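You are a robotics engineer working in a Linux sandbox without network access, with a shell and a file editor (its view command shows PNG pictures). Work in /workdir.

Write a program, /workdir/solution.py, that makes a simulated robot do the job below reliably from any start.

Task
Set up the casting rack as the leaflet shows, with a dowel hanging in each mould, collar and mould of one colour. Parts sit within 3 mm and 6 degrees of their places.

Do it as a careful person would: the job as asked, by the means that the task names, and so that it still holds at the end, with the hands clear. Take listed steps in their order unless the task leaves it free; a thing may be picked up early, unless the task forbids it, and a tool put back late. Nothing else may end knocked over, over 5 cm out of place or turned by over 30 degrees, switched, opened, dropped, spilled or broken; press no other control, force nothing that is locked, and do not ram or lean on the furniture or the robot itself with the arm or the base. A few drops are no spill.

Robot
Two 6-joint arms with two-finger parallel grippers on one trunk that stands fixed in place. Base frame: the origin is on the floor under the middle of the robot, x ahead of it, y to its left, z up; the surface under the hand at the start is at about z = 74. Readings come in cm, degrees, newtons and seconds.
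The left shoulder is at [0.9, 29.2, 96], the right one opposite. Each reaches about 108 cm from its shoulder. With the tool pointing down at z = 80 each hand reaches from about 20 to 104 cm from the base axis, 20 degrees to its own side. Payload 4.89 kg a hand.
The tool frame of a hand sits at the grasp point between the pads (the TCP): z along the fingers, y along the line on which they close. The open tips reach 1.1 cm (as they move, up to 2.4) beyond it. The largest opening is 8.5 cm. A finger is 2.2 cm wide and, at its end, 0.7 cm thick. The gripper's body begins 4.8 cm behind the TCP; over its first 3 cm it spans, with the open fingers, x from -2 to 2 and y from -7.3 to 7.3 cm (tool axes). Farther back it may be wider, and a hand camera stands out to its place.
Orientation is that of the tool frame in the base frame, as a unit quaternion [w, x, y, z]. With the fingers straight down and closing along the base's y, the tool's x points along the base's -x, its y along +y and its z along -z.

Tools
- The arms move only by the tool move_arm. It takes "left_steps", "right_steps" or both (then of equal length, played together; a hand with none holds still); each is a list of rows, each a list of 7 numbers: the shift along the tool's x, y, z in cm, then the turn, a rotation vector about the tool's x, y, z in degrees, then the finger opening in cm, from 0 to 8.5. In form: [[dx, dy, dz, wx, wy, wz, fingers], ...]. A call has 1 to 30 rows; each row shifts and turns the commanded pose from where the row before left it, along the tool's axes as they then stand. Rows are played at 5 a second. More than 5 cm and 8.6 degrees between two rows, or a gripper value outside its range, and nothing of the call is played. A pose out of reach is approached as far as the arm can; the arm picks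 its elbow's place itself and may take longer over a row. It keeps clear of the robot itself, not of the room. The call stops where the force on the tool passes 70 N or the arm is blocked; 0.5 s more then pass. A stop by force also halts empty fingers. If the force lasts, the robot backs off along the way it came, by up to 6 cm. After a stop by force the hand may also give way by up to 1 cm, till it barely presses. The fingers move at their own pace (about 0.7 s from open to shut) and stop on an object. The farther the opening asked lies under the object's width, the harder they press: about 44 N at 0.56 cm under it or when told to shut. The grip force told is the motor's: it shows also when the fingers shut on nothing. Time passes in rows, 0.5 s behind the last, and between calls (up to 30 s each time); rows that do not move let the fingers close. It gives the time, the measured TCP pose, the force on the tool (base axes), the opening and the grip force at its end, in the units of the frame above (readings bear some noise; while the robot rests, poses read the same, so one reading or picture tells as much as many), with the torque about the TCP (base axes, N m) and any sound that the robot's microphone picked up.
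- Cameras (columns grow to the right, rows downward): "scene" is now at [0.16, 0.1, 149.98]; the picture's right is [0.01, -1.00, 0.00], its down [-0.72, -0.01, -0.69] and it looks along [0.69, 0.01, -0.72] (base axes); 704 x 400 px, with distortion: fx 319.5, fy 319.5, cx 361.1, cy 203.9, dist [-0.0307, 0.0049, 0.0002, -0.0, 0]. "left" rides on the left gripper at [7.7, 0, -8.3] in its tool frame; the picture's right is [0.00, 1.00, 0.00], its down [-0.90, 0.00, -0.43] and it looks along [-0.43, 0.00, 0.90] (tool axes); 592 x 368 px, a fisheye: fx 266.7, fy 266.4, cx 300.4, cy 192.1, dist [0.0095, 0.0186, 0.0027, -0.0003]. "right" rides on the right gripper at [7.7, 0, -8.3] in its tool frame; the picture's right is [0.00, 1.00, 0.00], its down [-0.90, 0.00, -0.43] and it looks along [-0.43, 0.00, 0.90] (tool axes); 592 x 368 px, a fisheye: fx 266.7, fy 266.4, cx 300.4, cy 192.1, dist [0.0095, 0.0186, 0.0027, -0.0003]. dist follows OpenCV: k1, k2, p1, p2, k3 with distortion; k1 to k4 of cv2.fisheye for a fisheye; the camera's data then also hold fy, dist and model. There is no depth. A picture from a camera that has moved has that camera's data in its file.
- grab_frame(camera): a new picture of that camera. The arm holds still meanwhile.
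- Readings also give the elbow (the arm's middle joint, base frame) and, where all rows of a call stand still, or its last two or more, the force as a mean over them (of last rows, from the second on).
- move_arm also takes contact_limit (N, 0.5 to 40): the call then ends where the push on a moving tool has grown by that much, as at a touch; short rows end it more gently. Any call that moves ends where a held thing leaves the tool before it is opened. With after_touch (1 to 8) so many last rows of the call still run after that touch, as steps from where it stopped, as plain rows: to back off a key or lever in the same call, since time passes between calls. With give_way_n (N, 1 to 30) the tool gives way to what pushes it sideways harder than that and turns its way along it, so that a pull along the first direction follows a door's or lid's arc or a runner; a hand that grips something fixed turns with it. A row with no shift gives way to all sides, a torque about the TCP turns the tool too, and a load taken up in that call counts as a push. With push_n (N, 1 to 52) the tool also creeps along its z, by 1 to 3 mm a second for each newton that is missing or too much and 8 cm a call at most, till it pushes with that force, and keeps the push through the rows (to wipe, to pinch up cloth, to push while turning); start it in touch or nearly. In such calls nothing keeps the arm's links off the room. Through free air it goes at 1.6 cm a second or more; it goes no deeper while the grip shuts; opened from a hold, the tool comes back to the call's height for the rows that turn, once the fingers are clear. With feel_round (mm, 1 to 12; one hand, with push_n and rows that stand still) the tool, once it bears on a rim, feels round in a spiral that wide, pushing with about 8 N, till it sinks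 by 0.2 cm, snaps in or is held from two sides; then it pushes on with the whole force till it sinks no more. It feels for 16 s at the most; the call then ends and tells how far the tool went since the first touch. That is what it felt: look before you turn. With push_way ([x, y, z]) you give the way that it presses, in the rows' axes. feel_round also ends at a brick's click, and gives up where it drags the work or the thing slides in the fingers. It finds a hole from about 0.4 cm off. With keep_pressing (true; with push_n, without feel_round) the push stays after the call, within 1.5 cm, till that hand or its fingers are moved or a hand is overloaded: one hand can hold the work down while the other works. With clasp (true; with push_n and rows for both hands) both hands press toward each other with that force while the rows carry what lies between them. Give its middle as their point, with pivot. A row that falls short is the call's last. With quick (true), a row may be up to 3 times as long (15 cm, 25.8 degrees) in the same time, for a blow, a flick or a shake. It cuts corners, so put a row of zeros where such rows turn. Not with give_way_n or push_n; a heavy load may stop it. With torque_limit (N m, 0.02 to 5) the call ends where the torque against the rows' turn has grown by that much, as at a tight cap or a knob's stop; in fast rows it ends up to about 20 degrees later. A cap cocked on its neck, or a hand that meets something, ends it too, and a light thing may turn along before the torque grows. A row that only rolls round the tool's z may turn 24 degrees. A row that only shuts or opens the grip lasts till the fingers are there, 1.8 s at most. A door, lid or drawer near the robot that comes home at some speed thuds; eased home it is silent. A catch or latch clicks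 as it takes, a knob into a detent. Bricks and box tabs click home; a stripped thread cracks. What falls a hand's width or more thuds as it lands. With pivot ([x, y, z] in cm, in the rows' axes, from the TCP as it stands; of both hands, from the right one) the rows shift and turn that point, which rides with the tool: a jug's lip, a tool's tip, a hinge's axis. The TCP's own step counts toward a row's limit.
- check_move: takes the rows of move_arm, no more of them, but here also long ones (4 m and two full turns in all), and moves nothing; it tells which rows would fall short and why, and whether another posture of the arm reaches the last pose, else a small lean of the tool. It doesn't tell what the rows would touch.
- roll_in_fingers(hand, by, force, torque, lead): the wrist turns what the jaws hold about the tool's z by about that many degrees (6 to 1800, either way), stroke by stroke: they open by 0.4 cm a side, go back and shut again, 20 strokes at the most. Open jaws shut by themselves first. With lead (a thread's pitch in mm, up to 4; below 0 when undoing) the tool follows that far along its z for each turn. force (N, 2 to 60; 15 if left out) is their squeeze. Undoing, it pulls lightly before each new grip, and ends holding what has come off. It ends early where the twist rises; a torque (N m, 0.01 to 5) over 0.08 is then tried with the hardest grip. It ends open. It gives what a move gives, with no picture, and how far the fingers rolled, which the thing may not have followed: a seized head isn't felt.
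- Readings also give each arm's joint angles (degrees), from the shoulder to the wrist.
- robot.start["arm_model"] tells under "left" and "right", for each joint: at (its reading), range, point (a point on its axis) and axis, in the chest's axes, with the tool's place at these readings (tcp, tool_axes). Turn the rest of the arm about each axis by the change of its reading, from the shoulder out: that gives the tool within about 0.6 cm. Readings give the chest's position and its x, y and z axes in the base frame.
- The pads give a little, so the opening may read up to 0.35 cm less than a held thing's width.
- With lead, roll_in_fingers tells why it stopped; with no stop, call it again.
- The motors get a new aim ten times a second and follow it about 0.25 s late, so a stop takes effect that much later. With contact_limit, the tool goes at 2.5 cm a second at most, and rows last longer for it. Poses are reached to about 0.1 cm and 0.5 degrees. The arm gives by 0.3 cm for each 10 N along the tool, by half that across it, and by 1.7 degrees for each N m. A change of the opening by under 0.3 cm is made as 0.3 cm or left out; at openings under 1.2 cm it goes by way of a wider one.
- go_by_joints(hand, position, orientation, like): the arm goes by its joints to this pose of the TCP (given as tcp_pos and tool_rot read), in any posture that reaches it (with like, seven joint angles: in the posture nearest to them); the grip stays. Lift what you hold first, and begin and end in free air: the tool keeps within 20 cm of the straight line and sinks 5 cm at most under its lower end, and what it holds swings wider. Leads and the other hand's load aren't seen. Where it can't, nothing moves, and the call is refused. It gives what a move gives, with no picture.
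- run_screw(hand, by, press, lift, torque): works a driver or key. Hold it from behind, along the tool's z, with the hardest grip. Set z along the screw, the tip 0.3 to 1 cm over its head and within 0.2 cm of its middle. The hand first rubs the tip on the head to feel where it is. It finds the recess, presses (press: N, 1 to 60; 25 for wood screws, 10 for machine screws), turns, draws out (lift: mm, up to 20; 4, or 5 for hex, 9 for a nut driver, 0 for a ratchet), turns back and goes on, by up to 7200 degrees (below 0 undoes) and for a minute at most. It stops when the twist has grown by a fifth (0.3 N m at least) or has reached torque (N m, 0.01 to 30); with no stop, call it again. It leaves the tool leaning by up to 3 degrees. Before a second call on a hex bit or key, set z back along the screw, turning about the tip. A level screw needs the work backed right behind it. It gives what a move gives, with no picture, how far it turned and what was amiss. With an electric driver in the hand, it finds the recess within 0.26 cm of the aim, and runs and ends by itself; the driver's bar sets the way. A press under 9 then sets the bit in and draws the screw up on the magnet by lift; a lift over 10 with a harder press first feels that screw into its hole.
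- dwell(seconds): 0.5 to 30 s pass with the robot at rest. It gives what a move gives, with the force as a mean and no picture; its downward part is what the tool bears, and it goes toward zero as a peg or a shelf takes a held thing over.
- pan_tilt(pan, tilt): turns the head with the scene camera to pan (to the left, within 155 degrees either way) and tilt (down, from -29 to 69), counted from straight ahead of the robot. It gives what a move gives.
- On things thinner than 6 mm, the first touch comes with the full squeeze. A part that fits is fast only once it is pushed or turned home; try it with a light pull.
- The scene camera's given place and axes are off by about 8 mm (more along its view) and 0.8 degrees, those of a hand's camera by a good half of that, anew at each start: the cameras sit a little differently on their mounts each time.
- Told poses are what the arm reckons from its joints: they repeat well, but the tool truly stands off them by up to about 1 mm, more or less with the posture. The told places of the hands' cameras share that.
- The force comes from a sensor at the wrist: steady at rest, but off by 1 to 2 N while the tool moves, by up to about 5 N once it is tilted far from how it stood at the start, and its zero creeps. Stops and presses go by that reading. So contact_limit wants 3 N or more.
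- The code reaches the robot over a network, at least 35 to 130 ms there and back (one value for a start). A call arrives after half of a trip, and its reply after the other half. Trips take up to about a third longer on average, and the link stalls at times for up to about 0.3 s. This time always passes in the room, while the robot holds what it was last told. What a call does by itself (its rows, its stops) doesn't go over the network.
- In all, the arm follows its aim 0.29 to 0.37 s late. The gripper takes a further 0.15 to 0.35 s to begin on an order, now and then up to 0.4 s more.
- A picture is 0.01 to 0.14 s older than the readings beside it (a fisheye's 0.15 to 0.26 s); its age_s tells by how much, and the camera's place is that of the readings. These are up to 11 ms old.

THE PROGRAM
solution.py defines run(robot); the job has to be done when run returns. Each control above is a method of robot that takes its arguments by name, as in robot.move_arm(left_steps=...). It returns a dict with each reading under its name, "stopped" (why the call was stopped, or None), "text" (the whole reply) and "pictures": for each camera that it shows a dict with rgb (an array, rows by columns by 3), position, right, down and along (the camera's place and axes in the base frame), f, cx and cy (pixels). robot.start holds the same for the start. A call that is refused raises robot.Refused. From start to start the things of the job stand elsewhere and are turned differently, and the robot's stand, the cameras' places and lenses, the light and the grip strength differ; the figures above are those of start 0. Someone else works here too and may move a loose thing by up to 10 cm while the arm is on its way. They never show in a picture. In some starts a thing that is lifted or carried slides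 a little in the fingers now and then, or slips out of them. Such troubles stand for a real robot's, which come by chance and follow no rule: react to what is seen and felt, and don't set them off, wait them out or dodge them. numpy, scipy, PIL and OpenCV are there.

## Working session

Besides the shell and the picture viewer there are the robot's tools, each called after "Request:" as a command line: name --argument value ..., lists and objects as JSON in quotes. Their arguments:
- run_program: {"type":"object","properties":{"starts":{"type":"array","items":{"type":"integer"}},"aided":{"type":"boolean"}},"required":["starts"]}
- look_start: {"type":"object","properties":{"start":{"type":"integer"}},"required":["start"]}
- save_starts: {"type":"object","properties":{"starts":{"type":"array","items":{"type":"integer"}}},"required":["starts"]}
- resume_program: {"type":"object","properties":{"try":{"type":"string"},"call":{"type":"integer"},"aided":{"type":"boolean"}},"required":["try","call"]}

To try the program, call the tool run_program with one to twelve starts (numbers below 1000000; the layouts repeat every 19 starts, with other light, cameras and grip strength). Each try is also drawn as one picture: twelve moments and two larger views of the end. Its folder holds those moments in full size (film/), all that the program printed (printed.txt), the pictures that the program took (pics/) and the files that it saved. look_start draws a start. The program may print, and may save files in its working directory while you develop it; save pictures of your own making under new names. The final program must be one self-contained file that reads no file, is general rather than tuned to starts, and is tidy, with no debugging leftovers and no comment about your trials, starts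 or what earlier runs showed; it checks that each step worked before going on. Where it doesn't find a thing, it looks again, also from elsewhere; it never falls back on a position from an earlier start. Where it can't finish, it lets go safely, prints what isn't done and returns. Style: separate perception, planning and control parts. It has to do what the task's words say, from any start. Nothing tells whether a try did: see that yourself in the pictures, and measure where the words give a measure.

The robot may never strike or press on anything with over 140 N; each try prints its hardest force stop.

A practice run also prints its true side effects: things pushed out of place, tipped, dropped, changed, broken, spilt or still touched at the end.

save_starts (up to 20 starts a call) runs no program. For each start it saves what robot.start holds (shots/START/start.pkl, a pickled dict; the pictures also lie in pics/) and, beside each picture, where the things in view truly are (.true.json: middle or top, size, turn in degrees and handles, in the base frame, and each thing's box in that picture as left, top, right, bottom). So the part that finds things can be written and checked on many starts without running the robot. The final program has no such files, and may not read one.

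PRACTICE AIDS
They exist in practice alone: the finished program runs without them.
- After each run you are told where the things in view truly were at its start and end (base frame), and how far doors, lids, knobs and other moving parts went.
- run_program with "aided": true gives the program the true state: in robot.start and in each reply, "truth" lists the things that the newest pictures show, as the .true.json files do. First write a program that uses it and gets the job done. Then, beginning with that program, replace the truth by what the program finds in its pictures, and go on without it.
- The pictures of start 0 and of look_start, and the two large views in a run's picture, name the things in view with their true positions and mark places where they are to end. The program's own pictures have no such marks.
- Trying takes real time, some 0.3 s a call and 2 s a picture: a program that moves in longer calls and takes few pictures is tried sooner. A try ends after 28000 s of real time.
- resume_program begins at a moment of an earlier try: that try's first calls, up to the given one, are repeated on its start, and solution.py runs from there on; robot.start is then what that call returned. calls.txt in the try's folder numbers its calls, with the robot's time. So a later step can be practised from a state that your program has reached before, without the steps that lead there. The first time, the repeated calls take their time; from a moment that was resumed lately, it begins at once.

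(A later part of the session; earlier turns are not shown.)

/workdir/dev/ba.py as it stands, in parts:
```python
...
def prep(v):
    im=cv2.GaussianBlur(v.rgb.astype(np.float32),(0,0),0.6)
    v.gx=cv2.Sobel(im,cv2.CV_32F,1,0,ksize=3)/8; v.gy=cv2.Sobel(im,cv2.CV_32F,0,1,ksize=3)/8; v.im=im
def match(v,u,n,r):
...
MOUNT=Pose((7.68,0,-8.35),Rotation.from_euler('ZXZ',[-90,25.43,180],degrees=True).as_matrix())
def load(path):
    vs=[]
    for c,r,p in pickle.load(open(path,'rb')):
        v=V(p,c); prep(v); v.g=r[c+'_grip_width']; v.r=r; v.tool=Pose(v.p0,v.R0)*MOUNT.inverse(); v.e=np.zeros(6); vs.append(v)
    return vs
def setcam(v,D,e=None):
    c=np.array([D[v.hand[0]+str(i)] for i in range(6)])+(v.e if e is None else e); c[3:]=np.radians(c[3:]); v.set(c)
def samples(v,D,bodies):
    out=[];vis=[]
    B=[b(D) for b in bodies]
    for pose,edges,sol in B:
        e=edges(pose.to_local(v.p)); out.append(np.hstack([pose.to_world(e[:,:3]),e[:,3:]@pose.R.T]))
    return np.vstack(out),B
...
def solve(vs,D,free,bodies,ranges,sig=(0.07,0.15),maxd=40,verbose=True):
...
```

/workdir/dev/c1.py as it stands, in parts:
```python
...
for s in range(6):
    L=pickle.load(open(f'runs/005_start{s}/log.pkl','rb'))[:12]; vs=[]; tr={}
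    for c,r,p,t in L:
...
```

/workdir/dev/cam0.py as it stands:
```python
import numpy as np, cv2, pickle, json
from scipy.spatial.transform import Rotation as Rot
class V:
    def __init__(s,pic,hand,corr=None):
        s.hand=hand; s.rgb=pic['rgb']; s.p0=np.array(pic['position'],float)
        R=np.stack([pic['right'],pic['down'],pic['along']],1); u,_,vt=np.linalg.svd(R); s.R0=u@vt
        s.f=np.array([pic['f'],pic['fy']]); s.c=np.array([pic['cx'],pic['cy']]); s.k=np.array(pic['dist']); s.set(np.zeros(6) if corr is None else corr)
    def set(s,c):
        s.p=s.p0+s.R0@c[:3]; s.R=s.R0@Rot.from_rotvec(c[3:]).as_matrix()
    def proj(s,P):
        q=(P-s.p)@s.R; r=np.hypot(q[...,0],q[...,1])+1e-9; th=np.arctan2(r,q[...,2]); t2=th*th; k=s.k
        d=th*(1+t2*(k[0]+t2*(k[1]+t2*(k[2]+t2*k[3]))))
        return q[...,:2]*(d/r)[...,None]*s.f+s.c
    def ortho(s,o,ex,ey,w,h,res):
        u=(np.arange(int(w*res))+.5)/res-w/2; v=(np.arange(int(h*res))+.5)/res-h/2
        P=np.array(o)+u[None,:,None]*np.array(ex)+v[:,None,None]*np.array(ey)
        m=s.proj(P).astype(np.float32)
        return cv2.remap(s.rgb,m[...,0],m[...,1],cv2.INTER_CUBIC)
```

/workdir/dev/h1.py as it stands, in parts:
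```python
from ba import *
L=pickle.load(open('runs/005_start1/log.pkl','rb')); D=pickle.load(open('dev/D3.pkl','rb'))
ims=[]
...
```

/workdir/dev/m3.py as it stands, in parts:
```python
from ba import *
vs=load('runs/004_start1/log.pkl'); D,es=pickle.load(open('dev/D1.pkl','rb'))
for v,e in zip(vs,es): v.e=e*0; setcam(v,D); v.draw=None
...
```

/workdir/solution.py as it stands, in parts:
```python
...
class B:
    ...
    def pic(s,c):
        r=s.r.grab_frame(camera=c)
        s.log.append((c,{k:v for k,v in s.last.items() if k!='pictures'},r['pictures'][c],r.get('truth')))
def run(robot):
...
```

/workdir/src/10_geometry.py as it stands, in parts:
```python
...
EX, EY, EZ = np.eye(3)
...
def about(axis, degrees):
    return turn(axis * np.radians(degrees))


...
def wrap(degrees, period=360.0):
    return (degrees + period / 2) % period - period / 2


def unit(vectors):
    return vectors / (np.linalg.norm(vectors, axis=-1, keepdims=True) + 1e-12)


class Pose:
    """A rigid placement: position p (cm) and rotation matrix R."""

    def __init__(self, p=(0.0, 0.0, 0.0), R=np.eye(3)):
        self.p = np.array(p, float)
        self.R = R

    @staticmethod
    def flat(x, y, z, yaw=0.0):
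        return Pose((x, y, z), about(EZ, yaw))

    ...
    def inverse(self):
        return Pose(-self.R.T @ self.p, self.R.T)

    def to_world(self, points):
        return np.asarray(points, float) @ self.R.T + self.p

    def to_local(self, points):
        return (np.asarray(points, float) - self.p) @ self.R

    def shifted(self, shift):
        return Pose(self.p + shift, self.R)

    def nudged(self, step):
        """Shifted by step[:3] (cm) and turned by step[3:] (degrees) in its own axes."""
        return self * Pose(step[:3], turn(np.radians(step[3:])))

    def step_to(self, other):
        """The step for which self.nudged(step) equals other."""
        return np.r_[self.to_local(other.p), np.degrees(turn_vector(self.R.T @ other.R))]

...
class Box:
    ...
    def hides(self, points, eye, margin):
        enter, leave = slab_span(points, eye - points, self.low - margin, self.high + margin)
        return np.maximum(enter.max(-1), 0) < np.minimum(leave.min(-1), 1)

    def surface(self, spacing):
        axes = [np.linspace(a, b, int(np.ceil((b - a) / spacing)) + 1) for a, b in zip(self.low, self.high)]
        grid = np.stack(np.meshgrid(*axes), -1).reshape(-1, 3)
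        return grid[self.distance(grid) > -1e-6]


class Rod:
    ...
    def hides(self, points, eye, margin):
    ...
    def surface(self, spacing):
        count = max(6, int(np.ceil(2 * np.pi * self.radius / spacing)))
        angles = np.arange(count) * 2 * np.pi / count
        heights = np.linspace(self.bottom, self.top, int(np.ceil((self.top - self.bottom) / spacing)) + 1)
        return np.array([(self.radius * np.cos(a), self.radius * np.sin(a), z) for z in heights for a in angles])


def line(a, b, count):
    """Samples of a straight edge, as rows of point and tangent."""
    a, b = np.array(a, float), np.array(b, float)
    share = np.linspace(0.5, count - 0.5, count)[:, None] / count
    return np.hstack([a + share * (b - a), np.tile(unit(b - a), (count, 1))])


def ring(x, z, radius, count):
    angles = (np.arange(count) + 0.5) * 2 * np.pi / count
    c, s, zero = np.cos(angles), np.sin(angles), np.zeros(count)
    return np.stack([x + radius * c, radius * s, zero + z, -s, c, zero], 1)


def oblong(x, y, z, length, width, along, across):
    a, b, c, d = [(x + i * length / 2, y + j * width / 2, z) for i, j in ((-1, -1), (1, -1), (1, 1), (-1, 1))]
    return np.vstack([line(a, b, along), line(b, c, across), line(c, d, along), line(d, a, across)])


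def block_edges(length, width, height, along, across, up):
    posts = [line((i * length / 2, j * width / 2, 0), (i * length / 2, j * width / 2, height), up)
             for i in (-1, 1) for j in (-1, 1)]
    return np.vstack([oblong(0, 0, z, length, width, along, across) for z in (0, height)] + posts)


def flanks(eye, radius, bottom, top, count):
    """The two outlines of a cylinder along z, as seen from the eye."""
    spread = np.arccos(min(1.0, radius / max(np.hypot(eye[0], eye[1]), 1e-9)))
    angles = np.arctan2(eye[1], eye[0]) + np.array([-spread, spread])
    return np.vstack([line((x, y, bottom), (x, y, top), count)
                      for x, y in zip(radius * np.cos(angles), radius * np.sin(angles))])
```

View /workdir/v/a.png

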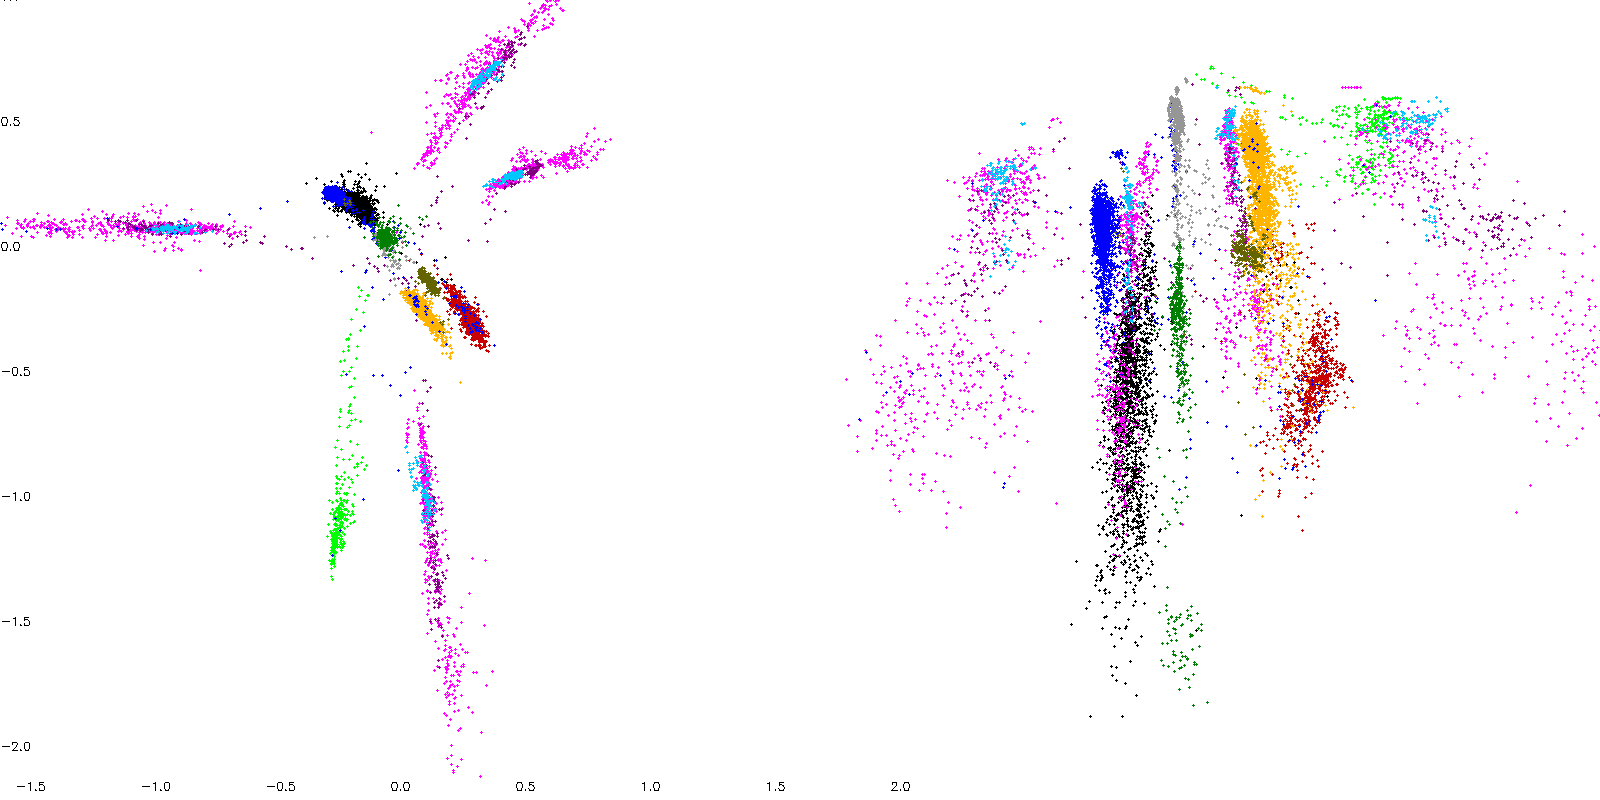

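```bash
cd /workdir; cat > dev/m4.py <<'E'
from ba import *
vs=load('runs/004_start1/log.pkl'); D=pickle.load(open('dev/D3.pkl','rb')); D0,es=pickle.load(open('dev/D1.pkl','rb'))
for v,e in zip(vs,es): v.e=e; setcam(v,D); v.draw=None
BP=Pose.flat(75.79,5.12,74,-91.04)
def far(e,eye,cx): return e[((e[:,:2]-[cx,0])@(eye[:2]-[cx,0]))<-0.3*np.linalg.norm(eye[:2]-[cx,0])*np.linalg.norm(e[:,:2]-[cx,0],axis=1)]
D.update(f1=1.2,f2=1.2,f3=.5)
S=(.03,.03)
for f,ed,use in (('f1',lambda D,eye:np.vstack([far(ring(x,D['f1'],2.65,30),eye,x) for x in(-5.7,1.1)]),(3,10,11,5,7)),('f2',lambda D,eye:far(ring(18,D['f2'],1.55,30),eye,18),(4,6,10,0,33)),('f3',lambda D,eye:line((14.4,-1.5,D['f3']),(14.4,1.5,D['f3']),12),(0,1,13))):
    solve([vs[i] for i in use],D,[f],[lambda D:(BP,lambda eye:ed(D,eye),[])],[4,3,2,2],S,40)
L=[pickle.load(open(f'runs/003_start1/p{i}.pkl','rb'))['pictures']['left'] for i in range(6)]
lv=[]
for p in L:
    v=V(p,'left'); prep(v); v.g=8.5; v.tool=Pose(v.p0,v.R0)*MOUNT.inverse(); v.e=np.zeros(6); setcam(v,D); lv.append(v)
def tri(obs):
    from scipy.optimize import least_squares
    return least_squares(lambda P:np.concatenate([v.proj(P)-(591-x/1.3,367-y/1.3) for v,x,y in obs]),[95,0,85]).x.round(1)
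print(tri([(lv[0],245,305),(lv[1],160,390),(lv[2],205,404),(lv[3],101,383)]),tri([(lv[0],553,296),(lv[1],553,386),(lv[2],617,380),(lv[3],508,397)]),tri([(lv[1],150,106),(lv[3],94,103)]),tri([(lv[2],620,93),(lv[5],603,0)]))
D.update(Lx=92.,Ly=5.5,La=-91.,Lt=-20.,LW=40.,LH=31.,Lz=74.)
leaf=lambda D:(Pose.flat(D['Lx'],D['Ly'],D['Lz'],D['La'])*Pose(R=about(EX,D['Lt'])),lambda eye:block_edges(D['LW'],0,D['LH'],30,1,20),[])
ims=[]
for i,z in((0,74),(19,74),(19,75.8),(48,77.5),(44,75.2)):
    pass
im=[]
for i,c,z in((20,(83,36),75.8),(48,(91,-25),77.5),(6,(64,5),75.2)):
    o=vs[i].ortho([*c,z],-EY,-EX,26,20,20)[...,::-1].copy()
    for k in range(0,26): cv2.line(o,(k*20,0),(k*20,8 if k%5 else 16),(0,0,255)); cv2.line(o,(0,k*20),(8 if k%5 else 16,k*20),(0,0,255))
    im.append(o)
rows=[np.hstack(im)]; im=[]
for s in range(6):
    Lg=pickle.load(open(f'runs/005_start{s}/log.pkl','rb'))[:12]; b=[t for t in Lg[0][3] if 'base' in t['name']][0]['centre']
    acc=[]
    for c,r,p,t in Lg:
        o=V(p,c).ortho([b[0]+5,b[1],74],-EY,-EX,130,80,4)[...,::-1].astype(float); o[o.sum(2)<60]=np.nan; acc.append(o)
    o=np.nan_to_num(np.nanmedian(acc,0)).astype(np.uint8)
    for k in range(0,130,5): cv2.line(o,(k*4,0),(k*4,8),(0,0,255)); cv2.line(o,(0,k*4),(8,k*4),(0,0,255))
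    im.append(o)
cv2.imwrite('v/a.png',np.vstack(rows+[np.hstack(im[:3]),np.hstack(im[3:])]))
E
python3 -W ignore dev/m4.py
```

```text
med 0.187 79 f1=1.250(0.025)
med 0.361 46 f2=1.531(0.033)
med 0.073 31 f3=0.764(0.063)
[89.2 27.9 74.4] [ 91.6 -15.2  72.7] [106.6  30.3 100.4] [102.   -9.4 100.8]
```

View /workdir/v/a.png

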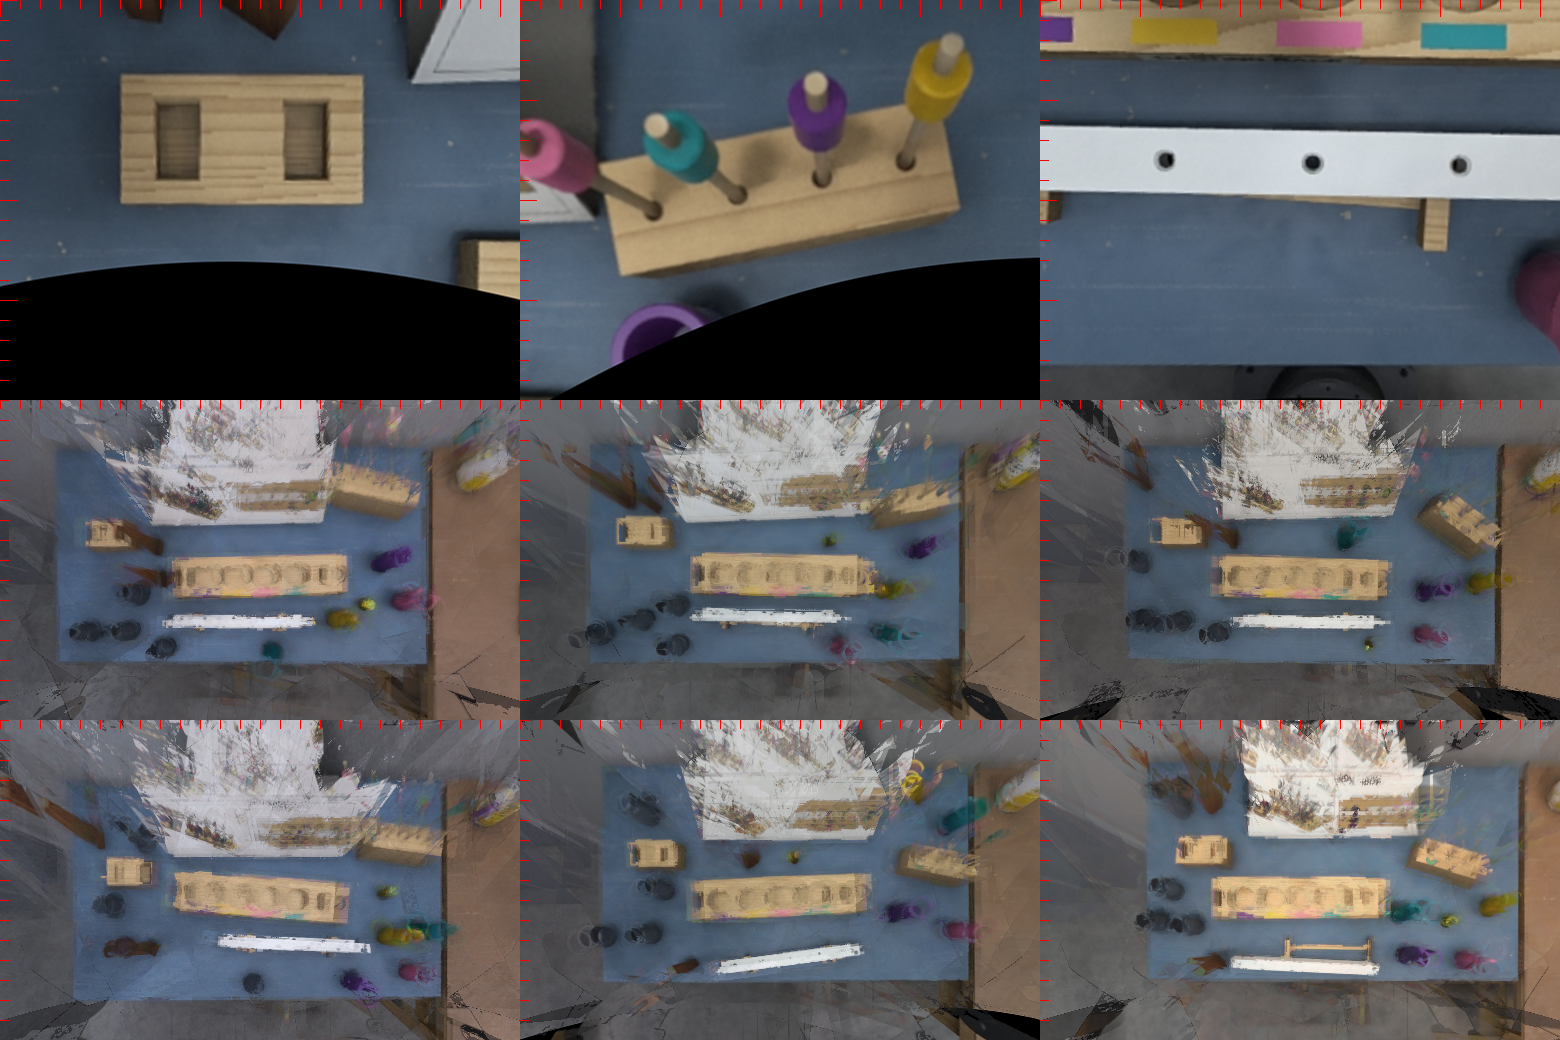

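```bash
cd /workdir
cat > src/00_head.py <<'E'
"""Sets up the casting rack as its leaflet shows.

The order is the leaflet's: spirit level, four jackets, four moulds, two uprights, the bar, four dowels.
Lengths are in cm, angles in degrees, forces in N, and places in the robot's base frame unless told otherwise.
"""

import itertools
from collections import namedtuple

import cv2
import numpy as np
from scipy import ndimage
from scipy.spatial.transform import Rotation
E
cat > src/20_parts.py <<'E'
# ---------------------------------------------------------------------------
# The kit and the hand
# ---------------------------------------------------------------------------

TABLE_Z = 74.0
HANDS = ("left", "right")
COLOURS = ("purple", "yellow", "pink", "teal")

RACK_MIDDLE = -2.3
STATIONS = 6.8 * np.array([-1.5, -0.5, 0.5, 1.5])
POSTS = np.array([-15.7, 15.7])
LEVEL_X = 18.0
LABEL_Y = -3.8
BASE_TOP = 2.2
UPRIGHT_TOP = 9.9
PIN_TOP = 12.0
BAR_TOP = 1.35
COLLAR_FOOT = 9.2

STANDING = np.eye(3)
ON_SIDE = about(EY, 90)
ON_EDGE = about(EX, 90)
ON_HEAD = about(EX, 180)


class Shape:
    """What a kind of part looks like, in its own frame: z up, the origin under its middle.

    solids: its volume.  creases: its fixed edges.  barrels: the cylinders whose outlines show.
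    painted: points that show its colour from any side.  period: the turn that maps it onto itself, 0 if round.
    """

    def __init__(self, name, solids, creases, painted, barrels=(), period=0):
        self.name, self.solids, self.barrels, self.period = name, solids, barrels, period
        self.creases = np.vstack(creases)
        self.painted = np.vstack(painted)[:, :3]
        self.skin = np.vstack([solid.surface(0.9) for solid in solids])
        self.middle = (self.skin.min(0) + self.skin.max(0)) / 2
        self.radius = np.linalg.norm(self.skin - self.middle, axis=1).max()

    def edges(self, eye):
        return np.vstack([self.creases] + [flanks(eye, *barrel) for barrel in self.barrels])

    def distance(self, points):
        return np.min([solid.distance(points) for solid in self.solids], axis=0)


def plain(name, *solids):
    """A shape that is only kept clear of."""
    return Shape(name, list(solids), [np.zeros((0, 6))], [np.zeros((0, 3))], period=360)


BASE = Shape(
    "base", [Box((-20.3, -4.8, 0), (20.3, 4.8, BASE_TOP))],
    [oblong(0, 0, BASE_TOP, 40.6, 9.6, 60, 16), ring(LEVEL_X, BASE_TOP, 1.55, 12)]
    + [oblong(RACK_MIDDLE + x, LABEL_Y, BASE_TOP, 4.0, 1.2, 6, 3) for x in STATIONS]
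    + [ring(RACK_MIDDLE + x, BASE_TOP, 2.65, 16) for x in STATIONS]
    + [oblong(RACK_MIDDLE + x, 0, BASE_TOP, 2.0, 3.82, 3, 5) for x in POSTS],
    [line((-19, y, BASE_TOP), (19, y, BASE_TOP), 20) for y in (-2.8, 3.2, 4.0)], period=360)
LEVEL = Shape(
    "spirit level", [Rod(1.38, 0, 1.8)],
    [ring(0, 1.83, 1.16, 28), ring(0, 1.83, 0.29, 10), ring(0, 0, 1.37, 24)],
    [ring(0, 1.8, 0.8, 12)], barrels=[(1.37, 0, 1.6, 4)])
JACKET = Shape(
    "jacket", [Rod(2.46, 0, 3.5)],
    [ring(0, 3.48, 2.47, 36), ring(0, 3.48, 2.22, 36), ring(0, 0, 2.46, 36)],
    [ring(0, z, 1.6, 8) for z in (0.8, 1.8, 2.8)], barrels=[(2.46, 0, 3.5, 7)])
MOULD = Shape(
    "mould", [Rod(2.4, 3.6, 4.8), Rod(2.08, 0, 3.6)],
    [ring(0, 4.8, 2.4, 36), ring(0, 4.82, 1.82, 36), ring(0, 3.6, 2.4, 24), ring(0, 0, 2.08, 32)],
    [ring(0, 4.7, 2.1, 12), ring(0, 4.0, 1.5, 8), ring(0, 2.0, 1.4, 8)],
    barrels=[(2.4, 3.6, 4.8, 3), (2.08, 0, 3.6, 6)])
UPRIGHT = Shape(
    "upright", [Box((-0.9, -1.8, 0), (0.9, 1.8, UPRIGHT_TOP)), Rod(0.4, UPRIGHT_TOP, PIN_TOP)],
    [block_edges(1.8, 3.6, UPRIGHT_TOP, 5, 9, 14)],
    [line((0, y, 0.5), (0, y, 9.0), 8) for y in (-1.1, 0, 1.1)],
    barrels=[(0.4, UPRIGHT_TOP, 11.6, 4)], period=180)
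BAR = Shape(
    "bar", [Box((-17.5, -1.5, 0), (17.5, 1.5, BAR_TOP))],
    [block_edges(35.0, 3.0, BAR_TOP, 50, 8, 2)]
    + [ring(x, BAR_TOP - 0.1, 0.36, 12) for x in STATIONS] + [ring(x, BAR_TOP - 0.1, 0.44, 12) for x in POSTS],
    [line((-17, y, BAR_TOP), (17, y, BAR_TOP), 20) for y in (-0.95, 0.95)], period=180)
DOWEL = Shape(
    "dowel", [Rod(0.89, COLLAR_FOOT, 10.8), Rod(0.3, 0, 11.8)],
    [ring(0, 11.85, 0.3, 10), ring(0, 10.8, 0.89, 24), ring(0, COLLAR_FOOT, 0.89, 24), ring(0, 0, 0.3, 16)],
    [ring(0, 9.6, 0.55, 8), ring(0, 10.1, 0.6, 8)],
    barrels=[(0.89, COLLAR_FOOT, 10.8, 4), (0.3, 0, COLLAR_FOOT, 14), (0.3, 10.8, 11.8, 2)])

DOWEL_STAND = plain("dowel stand", Box((-8.6, -2.9, 0), (8.6, 2.9, 3.5)))
DOWEL_STAND_FLOOR = 0.5
LEAFLET_FOOT = Shape("leaflet foot", [Box((-21, 0, 0), (21, 3, 0.2))], [np.zeros((0, 6))],
                     [line((-20, 1, 0.1), (20, 1, 0.1), 10)], period=360)
LEAFLET = plain("leaflet", Box((-21.5, -0.2, 0), (21.5, 15, 32)))
LEAFLET_LEAN = 24.0
LOW_CLUTTER_TOP = 2.0


class Body:
    """A thing on the table. seat is the place in the rack that it has been given, if any."""

    def __init__(self, shape, pose, colour=None):
        self.shape, self.pose, self.colour = shape, pose, colour
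        self.seat = None

    def __str__(self):
        return f"{self.colour} {self.shape.name}" if self.shape in (MOULD, DOWEL) else self.shape.name

    @property
    def middle(self):
        return self.pose.to_world(self.shape.middle)

    def distance(self, points):
        return self.shape.distance(self.pose.to_local(points))

    def at(self, pose):
        return Body(self.shape, pose, self.colour)


WIDEST = 8.5
CAMERA_MOUNT = Pose((7.69, 0, -8.355), about(EY, -25.48) @ about(EZ, 90))


def fingertip(opening):
    """How far the tips reach beyond the TCP; they swing forward on their links as they close."""
    swing = np.sqrt(5.715 ** 2 - (3.76 - (WIDEST - opening) / 2) ** 2) - 4.3
    return min(2.4, 1.1 + swing)


def finger_solids(opening):
    """The fingers and their links, in the tool frame."""
    tip, inner = fingertip(opening), opening / 2
    return [box for side in (-1, 1) for box in (
        Box((-1.1, side * inner, tip), (1.1, side * (inner + 0.8), tip - 1.2)),
        Box((-1.1, side * inner, tip - 0.9), (1.1, side * (inner + 1.45), tip - 3.8)),
        Box((-1.9, side * inner, tip - 3.7), (1.9, side * (inner + 3.05), tip - 6.0)),
        Box((-1.9, 0, tip - 5.8), (1.9, side * max(inner + 3.05, 6.6), -9.5))
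        if opening < 3 else Box((-1.9, side * 1.5, tip - 5.8), (1.9, side * max(inner + 3.05, 6.6), -9.5)))]
E
cat > src/30_perception.py <<'E'
# ---------------------------------------------------------------------------
# Perception: pictures
# ---------------------------------------------------------------------------

# Each material is a stretch in the plane of log(red / green) and log(blue / green), from lit to shaded.
HUES = {
    "table": ((-0.19, 0.17), (-0.27, 0.23)),
    "grey": ((-0.10, 0.11), (-0.11, 0.15)),
    "neutral": ((0.0, 0.0), (-0.02, 0.02)),
    "pine": ((0.08, -0.19), (0.24, -0.47)),
    "board": ((0.13, -0.12), (0.20, -0.20)),
    "walnut": ((0.26, -0.23), (0.44, -0.46)),
    "lime": ((-0.14, -0.55), (-0.24, -1.5)),
    "yellow": ((0.14, -0.8), (0.28, -2.2)),
    "teal": ((-0.62, 0.03), (-2.2, 0.05)),
    "purple": ((0.18, 0.32), (0.8, 1.15)),
    "pink": ((0.40, 0.19), (1.0, 0.42)),
}
MATERIALS = list(HUES) + ["white", "unseen"]
HUE_RANGE, HUE_STEP = 2.5, 0.01
TABLE_RGB = np.array([76.5, 95.0, 115.3], np.float32)
WHITE_LEVEL = 135.0


def hue_table():
    """The nearest material for every pair of colour ratios."""
    axis = np.arange(-HUE_RANGE, HUE_RANGE + HUE_STEP / 2, HUE_STEP)
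    grid = np.stack(np.meshgrid(axis, axis, indexing="ij"), -1)
    gaps = []
    for a, b in np.array(list(HUES.values())):
        share = np.clip((grid - a) @ (b - a) / np.dot(b - a, b - a), 0, 1)
        gaps.append(np.linalg.norm(grid - a - share[..., None] * (b - a), axis=-1))
    return np.argmin(gaps, axis=0).astype(np.uint8)


HUE_TABLE = hue_table()


def sample(image, pixels, mode=cv2.INTER_LINEAR):
    """The image's values at a two-dimensional array of pixel positions."""
    return cv2.remap(image, pixels.astype(np.float32), None, mode, borderMode=cv2.BORDER_REPLICATE)


class Camera:
    """A hand camera: how it sits off its told mount, and how it renders the table's blue."""

    def __init__(self):
        self.error = Pose()
        self.table_rgb = None

    def balance(self, image):
        """The picture scaled so that the table has its reference colour."""
        pixels = image[::3, ::3].reshape(-1, 3)
        first = self.table_rgb is None
        if first:
            blueness = np.log((pixels[:, 2] + 5) / (pixels[:, 0] + 5))
            bluish = (pixels[:, 1] > pixels[:, 0]) & (pixels[:, 2] > 1.08 * pixels[:, 1]) & (pixels[:, 1] > 40)
            chosen = pixels[bluish & (blueness > 0.24)]
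            self.table_rgb = np.median(chosen, axis=0) if len(chosen) > 200 else TABLE_RGB
        table = pixels[classify(pixels * TABLE_RGB / self.table_rgb) == MATERIALS.index("table")]
        if len(table) > 0.06 * len(pixels):
            seen = np.median(table, axis=0)
            cast = self.table_rgb / self.table_rgb[1]
            self.table_rgb = seen[1] * (cast + (1.0 if first else 0.15) * (seen / seen[1] - cast))
        return image * (TABLE_RGB / self.table_rgb).astype(np.float32)


def classify(image):
    logs = np.log(image + 8)
    red, blue = [np.round((np.clip(logs[..., k] - logs[..., 1], -HUE_RANGE, HUE_RANGE) + HUE_RANGE) / HUE_STEP)
                 .astype(int) for k in (0, 2)]
    labels = HUE_TABLE[red, blue]
    pale = np.isin(labels, [MATERIALS.index("neutral"), MATERIALS.index("grey")])
    labels[pale & (image[..., 1] > WHITE_LEVEL)] = MATERIALS.index("white")
    return labels


class View:
    """One picture of a hand's fisheye camera, with its gradients and its materials."""

    LENS_CIRCLE = 1.08

    def __init__(self, picture, camera, opening):
        u, _, vt = np.linalg.svd(np.stack([picture["right"], picture["down"], picture["along"]], 1))
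        self.told = Pose(picture["position"], u @ vt)
        self.tool = self.told * CAMERA_MOUNT.inverse()
        self.camera, self.opening = camera, opening
        self.focal = np.array([picture["f"], picture["fy"]], float)
        self.centre = np.array([picture["cx"], picture["cy"]], float)
        self.distortion = np.array(picture["dist"], float)
        raw = np.asarray(picture["rgb"], np.float32)
        self.size = np.array(raw.shape[1::-1])
        self.image = camera.balance(cv2.GaussianBlur(raw, (0, 0), 0.6))
        self.labels = classify(cv2.GaussianBlur(self.image, (0, 0), 0.9))
        self.gx = cv2.Sobel(self.image, cv2.CV_32F, 1, 0, ksize=3) / 8
        self.gy = cv2.Sobel(self.image, cv2.CV_32F, 0, 1, ksize=3) / 8
        tensor = np.stack([(a * b).sum(-1) for a, b in ((self.gx, self.gx), (self.gx, self.gy), (self.gy, self.gy))], -1)
        tensor = cv2.GaussianBlur(tensor, (0, 0), 0.8)
        self.edginess = tensor / (tensor[..., :1] + tensor[..., 2:] + 25.0)

    @property
    def pose(self):
        return self.told * self.camera.error

    def project(self, points):
        local = self.pose.to_local(points)
        side = np.hypot(local[..., 0], local[..., 1]) + 1e-9
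        angle = np.arctan2(side, local[..., 2])
        bent = angle * np.polyval(np.r_[self.distortion[::-1], 1.0], angle ** 2)
        return local[..., :2] * (bent / side)[..., None] * self.focal + self.centre

    def shows(self, points, bodies=(), margin=0.25):
        """Which points lie in the picture, hidden neither by the fingers nor by these bodies."""
        pixels, eye = self.project(points), self.pose.p
        shown = (pixels > 4).all(1) & (pixels < self.size - 5).all(1)
        shown &= np.linalg.norm((pixels - self.centre) / self.focal, axis=1) < self.LENS_CIRCLE
        for pose, solids in [(self.tool, finger_solids(self.opening))] + [(b.pose, b.shape.solids) for b in bodies]:
            local, local_eye = pose.to_local(points), pose.to_local(eye)
            for solid in solids:
                shown &= ~solid.hides(local, local_eye, margin)
        return shown

    def materials(self, points, bodies=()):
        found = sample(self.labels, self.project(points)[None], cv2.INTER_NEAREST)[0] if len(points) < 30000 else None
        return np.where(self.shows(points, bodies, 0.1), found, MATERIALS.index("unseen"))

    def outline(self, body, others):
        """The visible edge samples of a body: points in its own frame, their pixels and the edges' normals there."""
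        eye = body.pose.to_local(self.pose.p)
        edges = body.shape.edges(eye)
        lifted = edges[:, :3] + 0.25 * unit(eye - edges[:, :3])
        shown = self.shows(body.pose.to_world(lifted), others, 0.15)
        for solid in body.shape.solids:
            shown &= ~solid.hides(lifted, eye, -0.02)
        points, tangents = edges[shown, :3], edges[shown, 3:]
        pixels = self.project(body.pose.to_world(points))
        along = unit(self.project(body.pose.to_world(points + 0.01 * tangents)) - pixels)
        return points, pixels, along[:, ::-1] * (1, -1)

    def nearest_edges(self, pixels, normals, reach):
        """For each sample the offset along its normal to the likeliest edge, and a weight from 0 to 1."""
        steps = np.arange(-reach - 0.5, reach + 0.51, 0.5)
        slope = 0
        for aside in (-1, 0, 1):
            spots = (pixels + aside * normals[:, ::-1] * (-1, 1))[:, None] + steps[:, None] * normals[:, None]
            slope = slope + sum(sample(gradient, spots, cv2.INTER_CUBIC) * normals[:, k, None, None]
                                for k, gradient in enumerate((self.gx, self.gy)))
        strength = np.linalg.norm(slope, axis=2) / 3
        before, here, after = strength[:, :-2], strength[:, 1:-1], strength[:, 2:]
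        merit = ((here >= before) & (here > after)) * np.sqrt(here) * np.exp(-(steps[1:-1] / reach) ** 2)
        best = np.arange(len(pixels)), merit.argmax(1)
        bend = np.minimum(before[best] - 2 * here[best] + after[best], -1e-6)
        offsets = steps[1:-1][best[1]] + np.clip(0.25 * (before[best] - after[best]) / bend, -0.5, 0.5)
        return offsets, (merit[best] > 0) * np.clip((here[best] - 1.0) / 4.0, 0, 1)


# ---------------------------------------------------------------------------
# Perception: fitting the parts' edges to the pictures
# ---------------------------------------------------------------------------

PIXEL_NOISE = 0.8
FINE = (3, 2, 1.5, 1.5)
COARSE = (6, 4, 3, 2, 1.5, 1.5)
ON_TABLE = np.array([1.0, 1.0, 0, 0, 0, 10.0])

Evidence = namedtuple("Evidence", "edges paint count")


def adjust(apply, spread, body, views, others, reaches):
    """Finds the step for apply() that lays the body's edges on those of the pictures.

    spread is how far each component of the step is expected to go; components with none stay at zero.
    """
    free = np.flatnonzero(spread)
    prior = np.diag(1 / spread[free] ** 2)
    step = np.zeros(len(spread))
    for reach in reaches:
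        apply(step)
        matches = []
        for view in views:
            points, pixels, normals = view.outline(body, others)
            if len(points):
                matches.append((view, points, pixels, normals, *view.nearest_edges(pixels, normals, reach)))
        if not matches:
            break
        offsets, trust = [np.concatenate([match[k] for match in matches]) for k in (4, 5)]
        slopes = []
        for k in free:
            apply(step + 1e-3 * np.eye(len(step))[k])
            slopes.append(np.concatenate([((view.project(body.pose.to_world(points)) - pixels) * normals).sum(1)
                                          for view, points, pixels, normals, _, _ in matches]) / 1e-3)
        slopes = np.stack(slopes, 1)
        change = np.zeros(len(free))
        for scale in (0.6 * reach, 0.35 * reach, 0.3 * reach):
            weights = trust / (1 + ((offsets - slopes @ change) / scale) ** 2) / PIXEL_NOISE ** 2
            change = np.linalg.solve(slopes.T @ (slopes * weights[:, None]) + prior,
                                     slopes.T @ (weights * offsets) - prior @ step[free])
        step[free] += change
    apply(step)
    return step


def fit(body, views, others, spread, reaches=FINE, pivot=None):
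    """A copy of the body, moved onto its edges. The freedom is given in the pivot's axes (the table's if none)."""
    pivot = pivot or Pose(body.middle)
    moved, carried = body.at(body.pose), pivot.inverse() * body.pose

    def apply(step):
        moved.pose = pivot.nudged(step) * carried

    adjust(apply, np.asarray(spread, float), moved, views, others, reaches)
    return moved


def evidence(body, views, others):
    """The shares of the body's visible edges and paint that the pictures bear out, and the count of edge samples."""
    hits, paint = [np.zeros(0)], [np.zeros(0)]
    for view in views:
        _, pixels, normals = view.outline(body, others)
        if len(pixels):
            offsets, trust = view.nearest_edges(pixels, normals, 2)
            hits.append(np.minimum(1, 2 * trust) * (np.abs(offsets) < 1.0))
        found = view.materials(body.pose.to_world(body.shape.painted), others)
        paint.append(found[found != MATERIALS.index("unseen")] == MATERIALS.index(body.colour))
    hits, paint = np.concatenate(hits), np.concatenate(paint)
    return Evidence(hits.sum() / max(len(hits), 1), (paint.sum() + 0.5) / (len(paint) + 1), len(hits))


def convincing(found):
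    return found.count >= 20 and found.edges > 0.55 and found.paint > 0.45


def scan(body, poses, shifts, views, others):
    """A copy of the body at the one of these poses, plus one of these shifts, that suits the pictures best."""
    best, best_score = body, -np.inf
    for pose in poses:
        trial = body.at(pose)
        edge_sum, edge_count, paint_sum, paint_count = np.zeros(len(shifts)), 10, 0, 2
        for view in views:
            points, _, normals = view.outline(trial, others)
            if len(points):
                tensor = sample(view.edginess, view.project(pose.to_world(points) + shifts[:, None]))
                across = np.stack([normals[:, 0] ** 2 - 0.3, 2 * normals.prod(1), normals[:, 1] ** 2 - 0.3], 1)
                edge_sum, edge_count = edge_sum + (tensor * across).sum((1, 2)), edge_count + len(points)
            painted = pose.to_world(body.shape.painted)
            painted = painted[view.shows(painted, others, 0.1)]
            if len(painted):
                found = sample(view.labels, view.project(painted + shifts[:, None]), cv2.INTER_NEAREST)
                paint_sum = paint_sum + (found == MATERIALS.index(body.colour)).sum(1)
                paint_count += len(painted)
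        scores = edge_sum / edge_count + 0.4 * paint_sum / paint_count
        if scores.max() > best_score:
            best, best_score = body.at(pose.shifted(shifts[scores.argmax()])), scores.max()
    return best


def shift_grid(a, b, reach, spacing):
    steps = np.arange(-reach, reach + spacing / 2, spacing)
    return np.array([i * a + j * b for i in steps for j in steps])


def turned(body, degrees):
    """The body's pose, turned about the vertical through its middle."""
    middle = body.middle
    return Pose(middle, about(EZ, degrees)) * body.pose.shifted(-middle)


def best_views(body, views, others, count):
    """Those of the views that show the most of the body from nearest."""
    def worth(view):
        return len(view.outline(body, others)[0]) / np.linalg.norm(view.pose.p - body.middle) ** 1.5

    return sorted(views, key=worth, reverse=True)[:count]


def calibrate(base, cameras, views):
    """Fits the base's place and the cameras' mounts together. Returns the base."""
    first, errors = base.pose, [camera.error for camera in cameras]
    moved = base.at(first)

    def apply(step):
        moved.pose = first.nudged(step[:6])
        for k, camera in enumerate(cameras):
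            camera.error = errors[k].nudged(step[6 * k + 6:6 * k + 12])

    spread = np.r_[ON_TABLE, np.tile([0.6, 0.6, 0.6, 0.5, 0.5, 0.5], len(cameras))]
    adjust(apply, spread, moved, views, (), (16, 14, 12, 10, 8, 6, 4, 3, 2, 2))
    return moved


# ---------------------------------------------------------------------------
# Perception: searching the table
# ---------------------------------------------------------------------------

class Chart:
    """What several views show in level slices over an area, on a grid."""

    CELL = 0.5

    def __init__(self, views, low, high):
        self.views = views
        self.origin = np.array(low, float)
        axes = [np.arange(a, b, self.CELL) for a, b in zip(low, high)]
        self.cells = np.stack(np.meshgrid(*axes, indexing="ij"), -1)
        self.slices = {}

    def slice(self, height):
        """For each view the material that it shows at each cell, and how much that counts."""
        if height not in self.slices:
            points = np.dstack([self.cells, np.full(self.cells.shape[:2], TABLE_Z + height)])
            self.slices[height] = [
                (sample(view.labels, view.project(points), cv2.INTER_NEAREST),
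                 view.shows(points.reshape(-1, 3)).reshape(points.shape[:2])
                 * (30 / np.linalg.norm(points - view.pose.p, axis=-1)) ** 2) for view in self.views]
        return self.slices[height]

    def share(self, material, height):
        layers = self.slice(round(height, 1))
        hits = sum((labels == MATERIALS.index(material)) * weight for labels, weight in layers)
        return (hits / (sum(weight for _, weight in layers) + 0.05)).astype(np.float32)

    def spots(self, shape, colour, rest, yaws, allowed, count):
        """Likely poses of a shape that rests so: where its sections show its colour and their surroundings don't."""
        heights = rest.to_world(shape.painted)[:, 2]
        heights = np.unique(np.round(np.percentile(heights, (15, 50, 85)), 1))
        steps = self.CELL * np.arange(-int(shape.radius / self.CELL) - 4, int(shape.radius / self.CELL) + 5)
        patch = np.stack(np.meshgrid(steps, steps, [0.0], indexing="ij"), -1)[:, :, 0]
        shares = [self.share(colour, height) for height in heights]
        poses = [Pose(R=about(EZ, yaw)) * rest for yaw in yaws]
        scores = np.zeros((len(poses),) + self.cells.shape[:2])
        for score, pose in zip(scores, poses):
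            for height, share in zip(heights, shares):
                gap = shape.distance(pose.to_local(patch + (height - 0.1) * EZ))
                inside, around = gap < 0.05, (gap > 0.4) & (gap < 1.5)
                kernel = inside / max(inside.sum(), 1) - 0.7 * around / around.sum()
                score += cv2.filter2D(share, -1, kernel.astype(np.float32)) / len(heights)
        best = scores.max(0) * allowed
        peaks = np.argwhere((best == ndimage.maximum_filter(best, 7)) & (best > 0.12))
        peaks = sorted(map(tuple, peaks), key=lambda cell: -best[cell])[:count]
        return [poses[scores[:, i, j].argmax()].shifted(np.r_[self.cells[i, j], TABLE_Z]) for i, j in peaks]


class Clutter:
    """Low things of no concern to the job, as a patch of cells that is kept clear of."""

    def __init__(self, chart, taken):
        self.origin = chart.origin
        self.gaps = (ndimage.distance_transform_edt(~taken) - 0.5) * Chart.CELL if taken.any() else taken + 99.0

    def distance(self, points):
        cells = np.moveaxis((points[..., :2] - self.origin) / Chart.CELL, -1, 0)
        side = ndimage.map_coordinates(self.gaps, cells, order=1, mode="nearest")
        above = points[..., 2] - TABLE_Z - LOW_CLUTTER_TOP
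        return np.hypot(np.maximum(side, 0), np.maximum(above, 0)) + np.minimum(np.maximum(side, above), 0)


def resting(shape, attitude, lift=0.0):
    """The pose of a shape that lies in this attitude on a level plane, with its middle over the origin."""
    middle = attitude @ shape.middle
    return Pose((-middle[0], -middle[1], lift - (shape.skin @ attitude.T)[:, 2].min()), attitude)


def find_table(chart):
    """The blue table top as its pose and its half sizes, with x pointing away from the robot."""
    blue = ndimage.binary_opening(chart.share("table", 0.0) > 0.5, iterations=2)
    regions, count = ndimage.label(ndimage.binary_dilation(blue, iterations=4))
    if not count:
        return None
    cells = chart.cells[blue & (regions == 1 + np.bincount(regions[regions > 0] - 1).argmax())]
    frame = Pose.flat(0, 0, TABLE_Z, wrap(cv2.minAreaRect(cells.astype(np.float32))[2], 90))
    low, high = np.percentile(cells @ frame.R[:2, :2], (0.1, 99.9), axis=0)
    return frame * Pose(np.r_[(low + high) / 2, 0]), (high - low) / 2 + Chart.CELL


def read_labels(base, views):
    """The colour of the label at each station of the base, and how clearly the least clear one shows."""
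    votes = np.zeros((len(STATIONS), len(COLOURS)))
    for station, x in enumerate(RACK_MIDDLE + STATIONS):
        points = base.pose.to_world(line((x - 1.5, LABEL_Y, BASE_TOP), (x + 1.5, LABEL_Y, BASE_TOP), 6)[:, :3])
        found = np.concatenate([view.materials(points) for view in views])
        found = found[found != MATERIALS.index("unseen")]
        votes[station] = [(found == MATERIALS.index(colour)).sum() / max(len(found), 1) for colour in COLOURS]
    stations = np.arange(len(STATIONS))
    order = max(itertools.permutations(stations), key=lambda order: votes[stations, order].sum())
    return [COLOURS[k] for k in order], votes[stations, order].min()


def find_base(chart):
    """The base's rough pose, from cameras that need not be calibrated yet."""
    best, best_score = None, 0.0
    everywhere = np.ones(chart.cells.shape[:2])
    for pose in chart.spots(BASE, "pine", resting(BASE, STANDING), np.arange(0, 180, 3), everywhere, 3):
        for half_turn in (0, 180):
            base = Body(BASE, pose * Pose.flat(0, 0, 0, half_turn), "pine")
            score = 0
            for view in best_views(base, chart.views, (), 2):
                seen = scan(base, [turned(base, a) for a in (-3, 0, 3)], shift_grid(EX, EY, 2.0, 0.4), [view], ())
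                score += read_labels(seen, [view])[1] + evidence(seen, [view], ()).paint
            if score > best_score:
                best, best_score = base, score
    return best if best_score > 1.2 else None
E
cat > dev/lib.py <<'E'
import glob,pickle,time,sys,os
_src=''.join(open(f).read()+'\n\n' for f in sorted(glob.glob('/workdir/src/*.py')))
open('/workdir/dev/_all.py','w').write(_src)
exec(compile(_src,'/workdir/dev/_all.py','exec'))
PAL=dict(table=(200,120,60),grey=(60,60,60),neutral=(130,130,130),pine=(120,200,240),board=(90,120,150),walnut=(20,40,140),lime=(0,255,0),yellow=(0,230,255),teal=(180,180,0),purple=(160,0,120),pink=(180,100,255),white=(255,255,255),unseen=(0,0,0))
def labimg(v): return np.array([PAL[m] for m in MATERIALS],np.uint8)[v.labels][::-1,::-1]
def overlay(v,bodies,sc=2,around=None,size=150,others=None):
    im=cv2.resize(np.clip(v.image[...,::-1],0,255).astype(np.uint8),None,fx=sc,fy=sc,interpolation=cv2.INTER_CUBIC)
    for b in bodies:
        p,u,n=v.outline(b,[o for o in (bodies if others is None else others) if o is not b])
        if not len(u): continue
        off,w=v.nearest_edges(u,n,2)
        for a,o,ww in zip(u,off,w): cv2.circle(im,tuple(np.round((a+.5)*sc-.5).astype(int).tolist()),1,(0,255,0) if ww>.3 and abs(o)<1 else (0,0,255),-1)
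    if around is not None:
        x,y=(v.project(np.array(around,float))*sc).astype(int); h=int(size*sc/2)
        x=np.clip(x,0,im.shape[1]); y=np.clip(y,0,im.shape[0])
        im=cv2.copyMakeBorder(im,h,h,h,h,0)[y:y+2*h,x:x+2*h]
    return np.ascontiguousarray(im[::-1,::-1])
def tile(ims,cols,path='/workdir/v/a.png'):
    h=max(i.shape[0] for i in ims); w=max(i.shape[1] for i in ims)
    ims=[cv2.copyMakeBorder(np.ascontiguousarray(i),0,h-i.shape[0],0,w-i.shape[1],0) for i in ims]
    while len(ims)%cols: ims.append(ims[0]*0)
    cv2.imwrite(path,np.vstack([np.hstack(ims[i:i+cols]) for i in range(0,len(ims),cols)]))
E
cat > dev/t1.py <<'E'
from lib import *
ims=[]
for s in range(6):
    L=pickle.load(open(f'runs/005_start{s}/log.pkl','rb'))[:12]
    cams={h:Camera() for h in HANDS}; t=time.time()
    vs=[View(p,cams[c],8.5) for c,r,p,_ in L]; t1=time.time()
    ch=Chart(vs[:2],(35,-70),(120,75)); b=find_base(ch); t2=time.time()
    p0=b.pose
    b=calibrate(b,list(cams.values()),vs); t3=time.time()
    tb=find_table(Chart(vs,(35,-70),(120,75)))
    print(s,p0.p,round(p0.yaw),b.pose.p.round(2),round(b.pose.yaw,2),np.round(evidence(b,vs,()),2),read_labels(b,vs),[Pose().step_to(c.error).round(2) for c in cams.values()],tb[0].p.round(1),round(tb[0].yaw,1),tb[1].round(1),np.round([t1-t,t2-t1,t3-t2,time.time()-t3],1))
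    ims+=[cv2.resize(labimg(vs[i]),None,fx=.66,fy=.66,interpolation=cv2.INTER_NEAREST) for i in (0,3,7,10)]
tile(ims,4)
E
python3 dev/t1.py
```

```text
0 [75.5 -8.5 74. ] -90 [75.81 -8.78 74.  ] -88.82 [9.600e-01 9.700e-01 3.346e+03] (['purple', 'yellow', 'pink', 'teal'], np.float64(1.0)) [array([-0.15, -0.2 , -0.71, -0.01,  0.  ,  0.24]), array([-0.08, -0.31,  0.69, -0.16,  0.38,  0.13])] [81.8 -4.  74. ] 0.0 [26.8 46. ] [0.3 0.5 0.5 0.6]
1 [76.  5. 74.] -90 [75.78  5.14 74.  ] -91.02 [9.700e-01 9.700e-01 3.345e+03] (['purple', 'yellow', 'pink', 'teal'], np.float64(1.0)) [array([-0.25, -0.71,  0.98, -0.22,  0.08,  0.1 ]), array([-0.17, -0.45, -0.78,  0.38, -0.18,  0.2 ])] [81.8  6.  74. ] 0.0 [26.8 46. ] [0.3 0.4 0.4 0.5]
2 [65.5 12.5 74. ] -90 [65.27 13.17 74.  ] -91.17 [9.800e-01 9.900e-01 3.305e+03] (['purple', 'yellow', 'pink', 'teal'], np.float64(1.0)) [array([ 0.62, -0.11, -0.45,  0.35,  0.26,  0.19]), array([ 0.27,  0.55,  0.67,  0.27,  0.28, -0.15])] [71.8 11.  74. ] 0.0 [26.8 46. ] [0.2 0.4 0.4 0.6]
3 [75.  6. 74.] -96 [74.61  5.58 74.  ] -94.77 [9.800e-01 9.800e-01 3.287e+03] (['purple', 'yellow', 'pink', 'teal'], np.float64(1.0)) [array([-0.4 ,  0.43,  0.2 , -0.06, -0.03,  0.3 ]), array([-0.33, -0.51,  0.22,  0.08, -0.29, -0.03])] [76.8  6.  74. ] 0.0 [26.8 46. ] [0.2 0.4 0.4 0.5]
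4 [66.  12.5 74. ] -87 [65.61 12.65 74.  ] -87.86 [9.800e-01 9.800e-01 3.342e+03] (['purple', 'yellow', 'pink', 'teal'], np.float64(1.0)) [array([ 0.01, -0.33,  0.13,  0.14, -0.01,  0.58]), array([-0.54, -0.21, -0.31, -0.17,  0.  ,  0.29])] [71.8 11.  74. ] 0.0 [26.8 46. ] [0.2 0.4 0.4 0.6]
5 [79.5 14.5 74. ] -90 [79.85 14.35 74.  ] -89.87 [9.700e-01 9.800e-01 3.211e+03] (['purple', 'yellow', 'pink', 'teal'], np.float64(1.0)) [array([-0.45, -0.19,  0.34,  0.16,  0.13,  0.  ]), array([0.24, 0.61, 0.22, 0.12, 0.03, 0.02])] [86.8  6.  74. ] 0.0 [26.8 46. ] [0.2 0.4 0.4 0.6]
```

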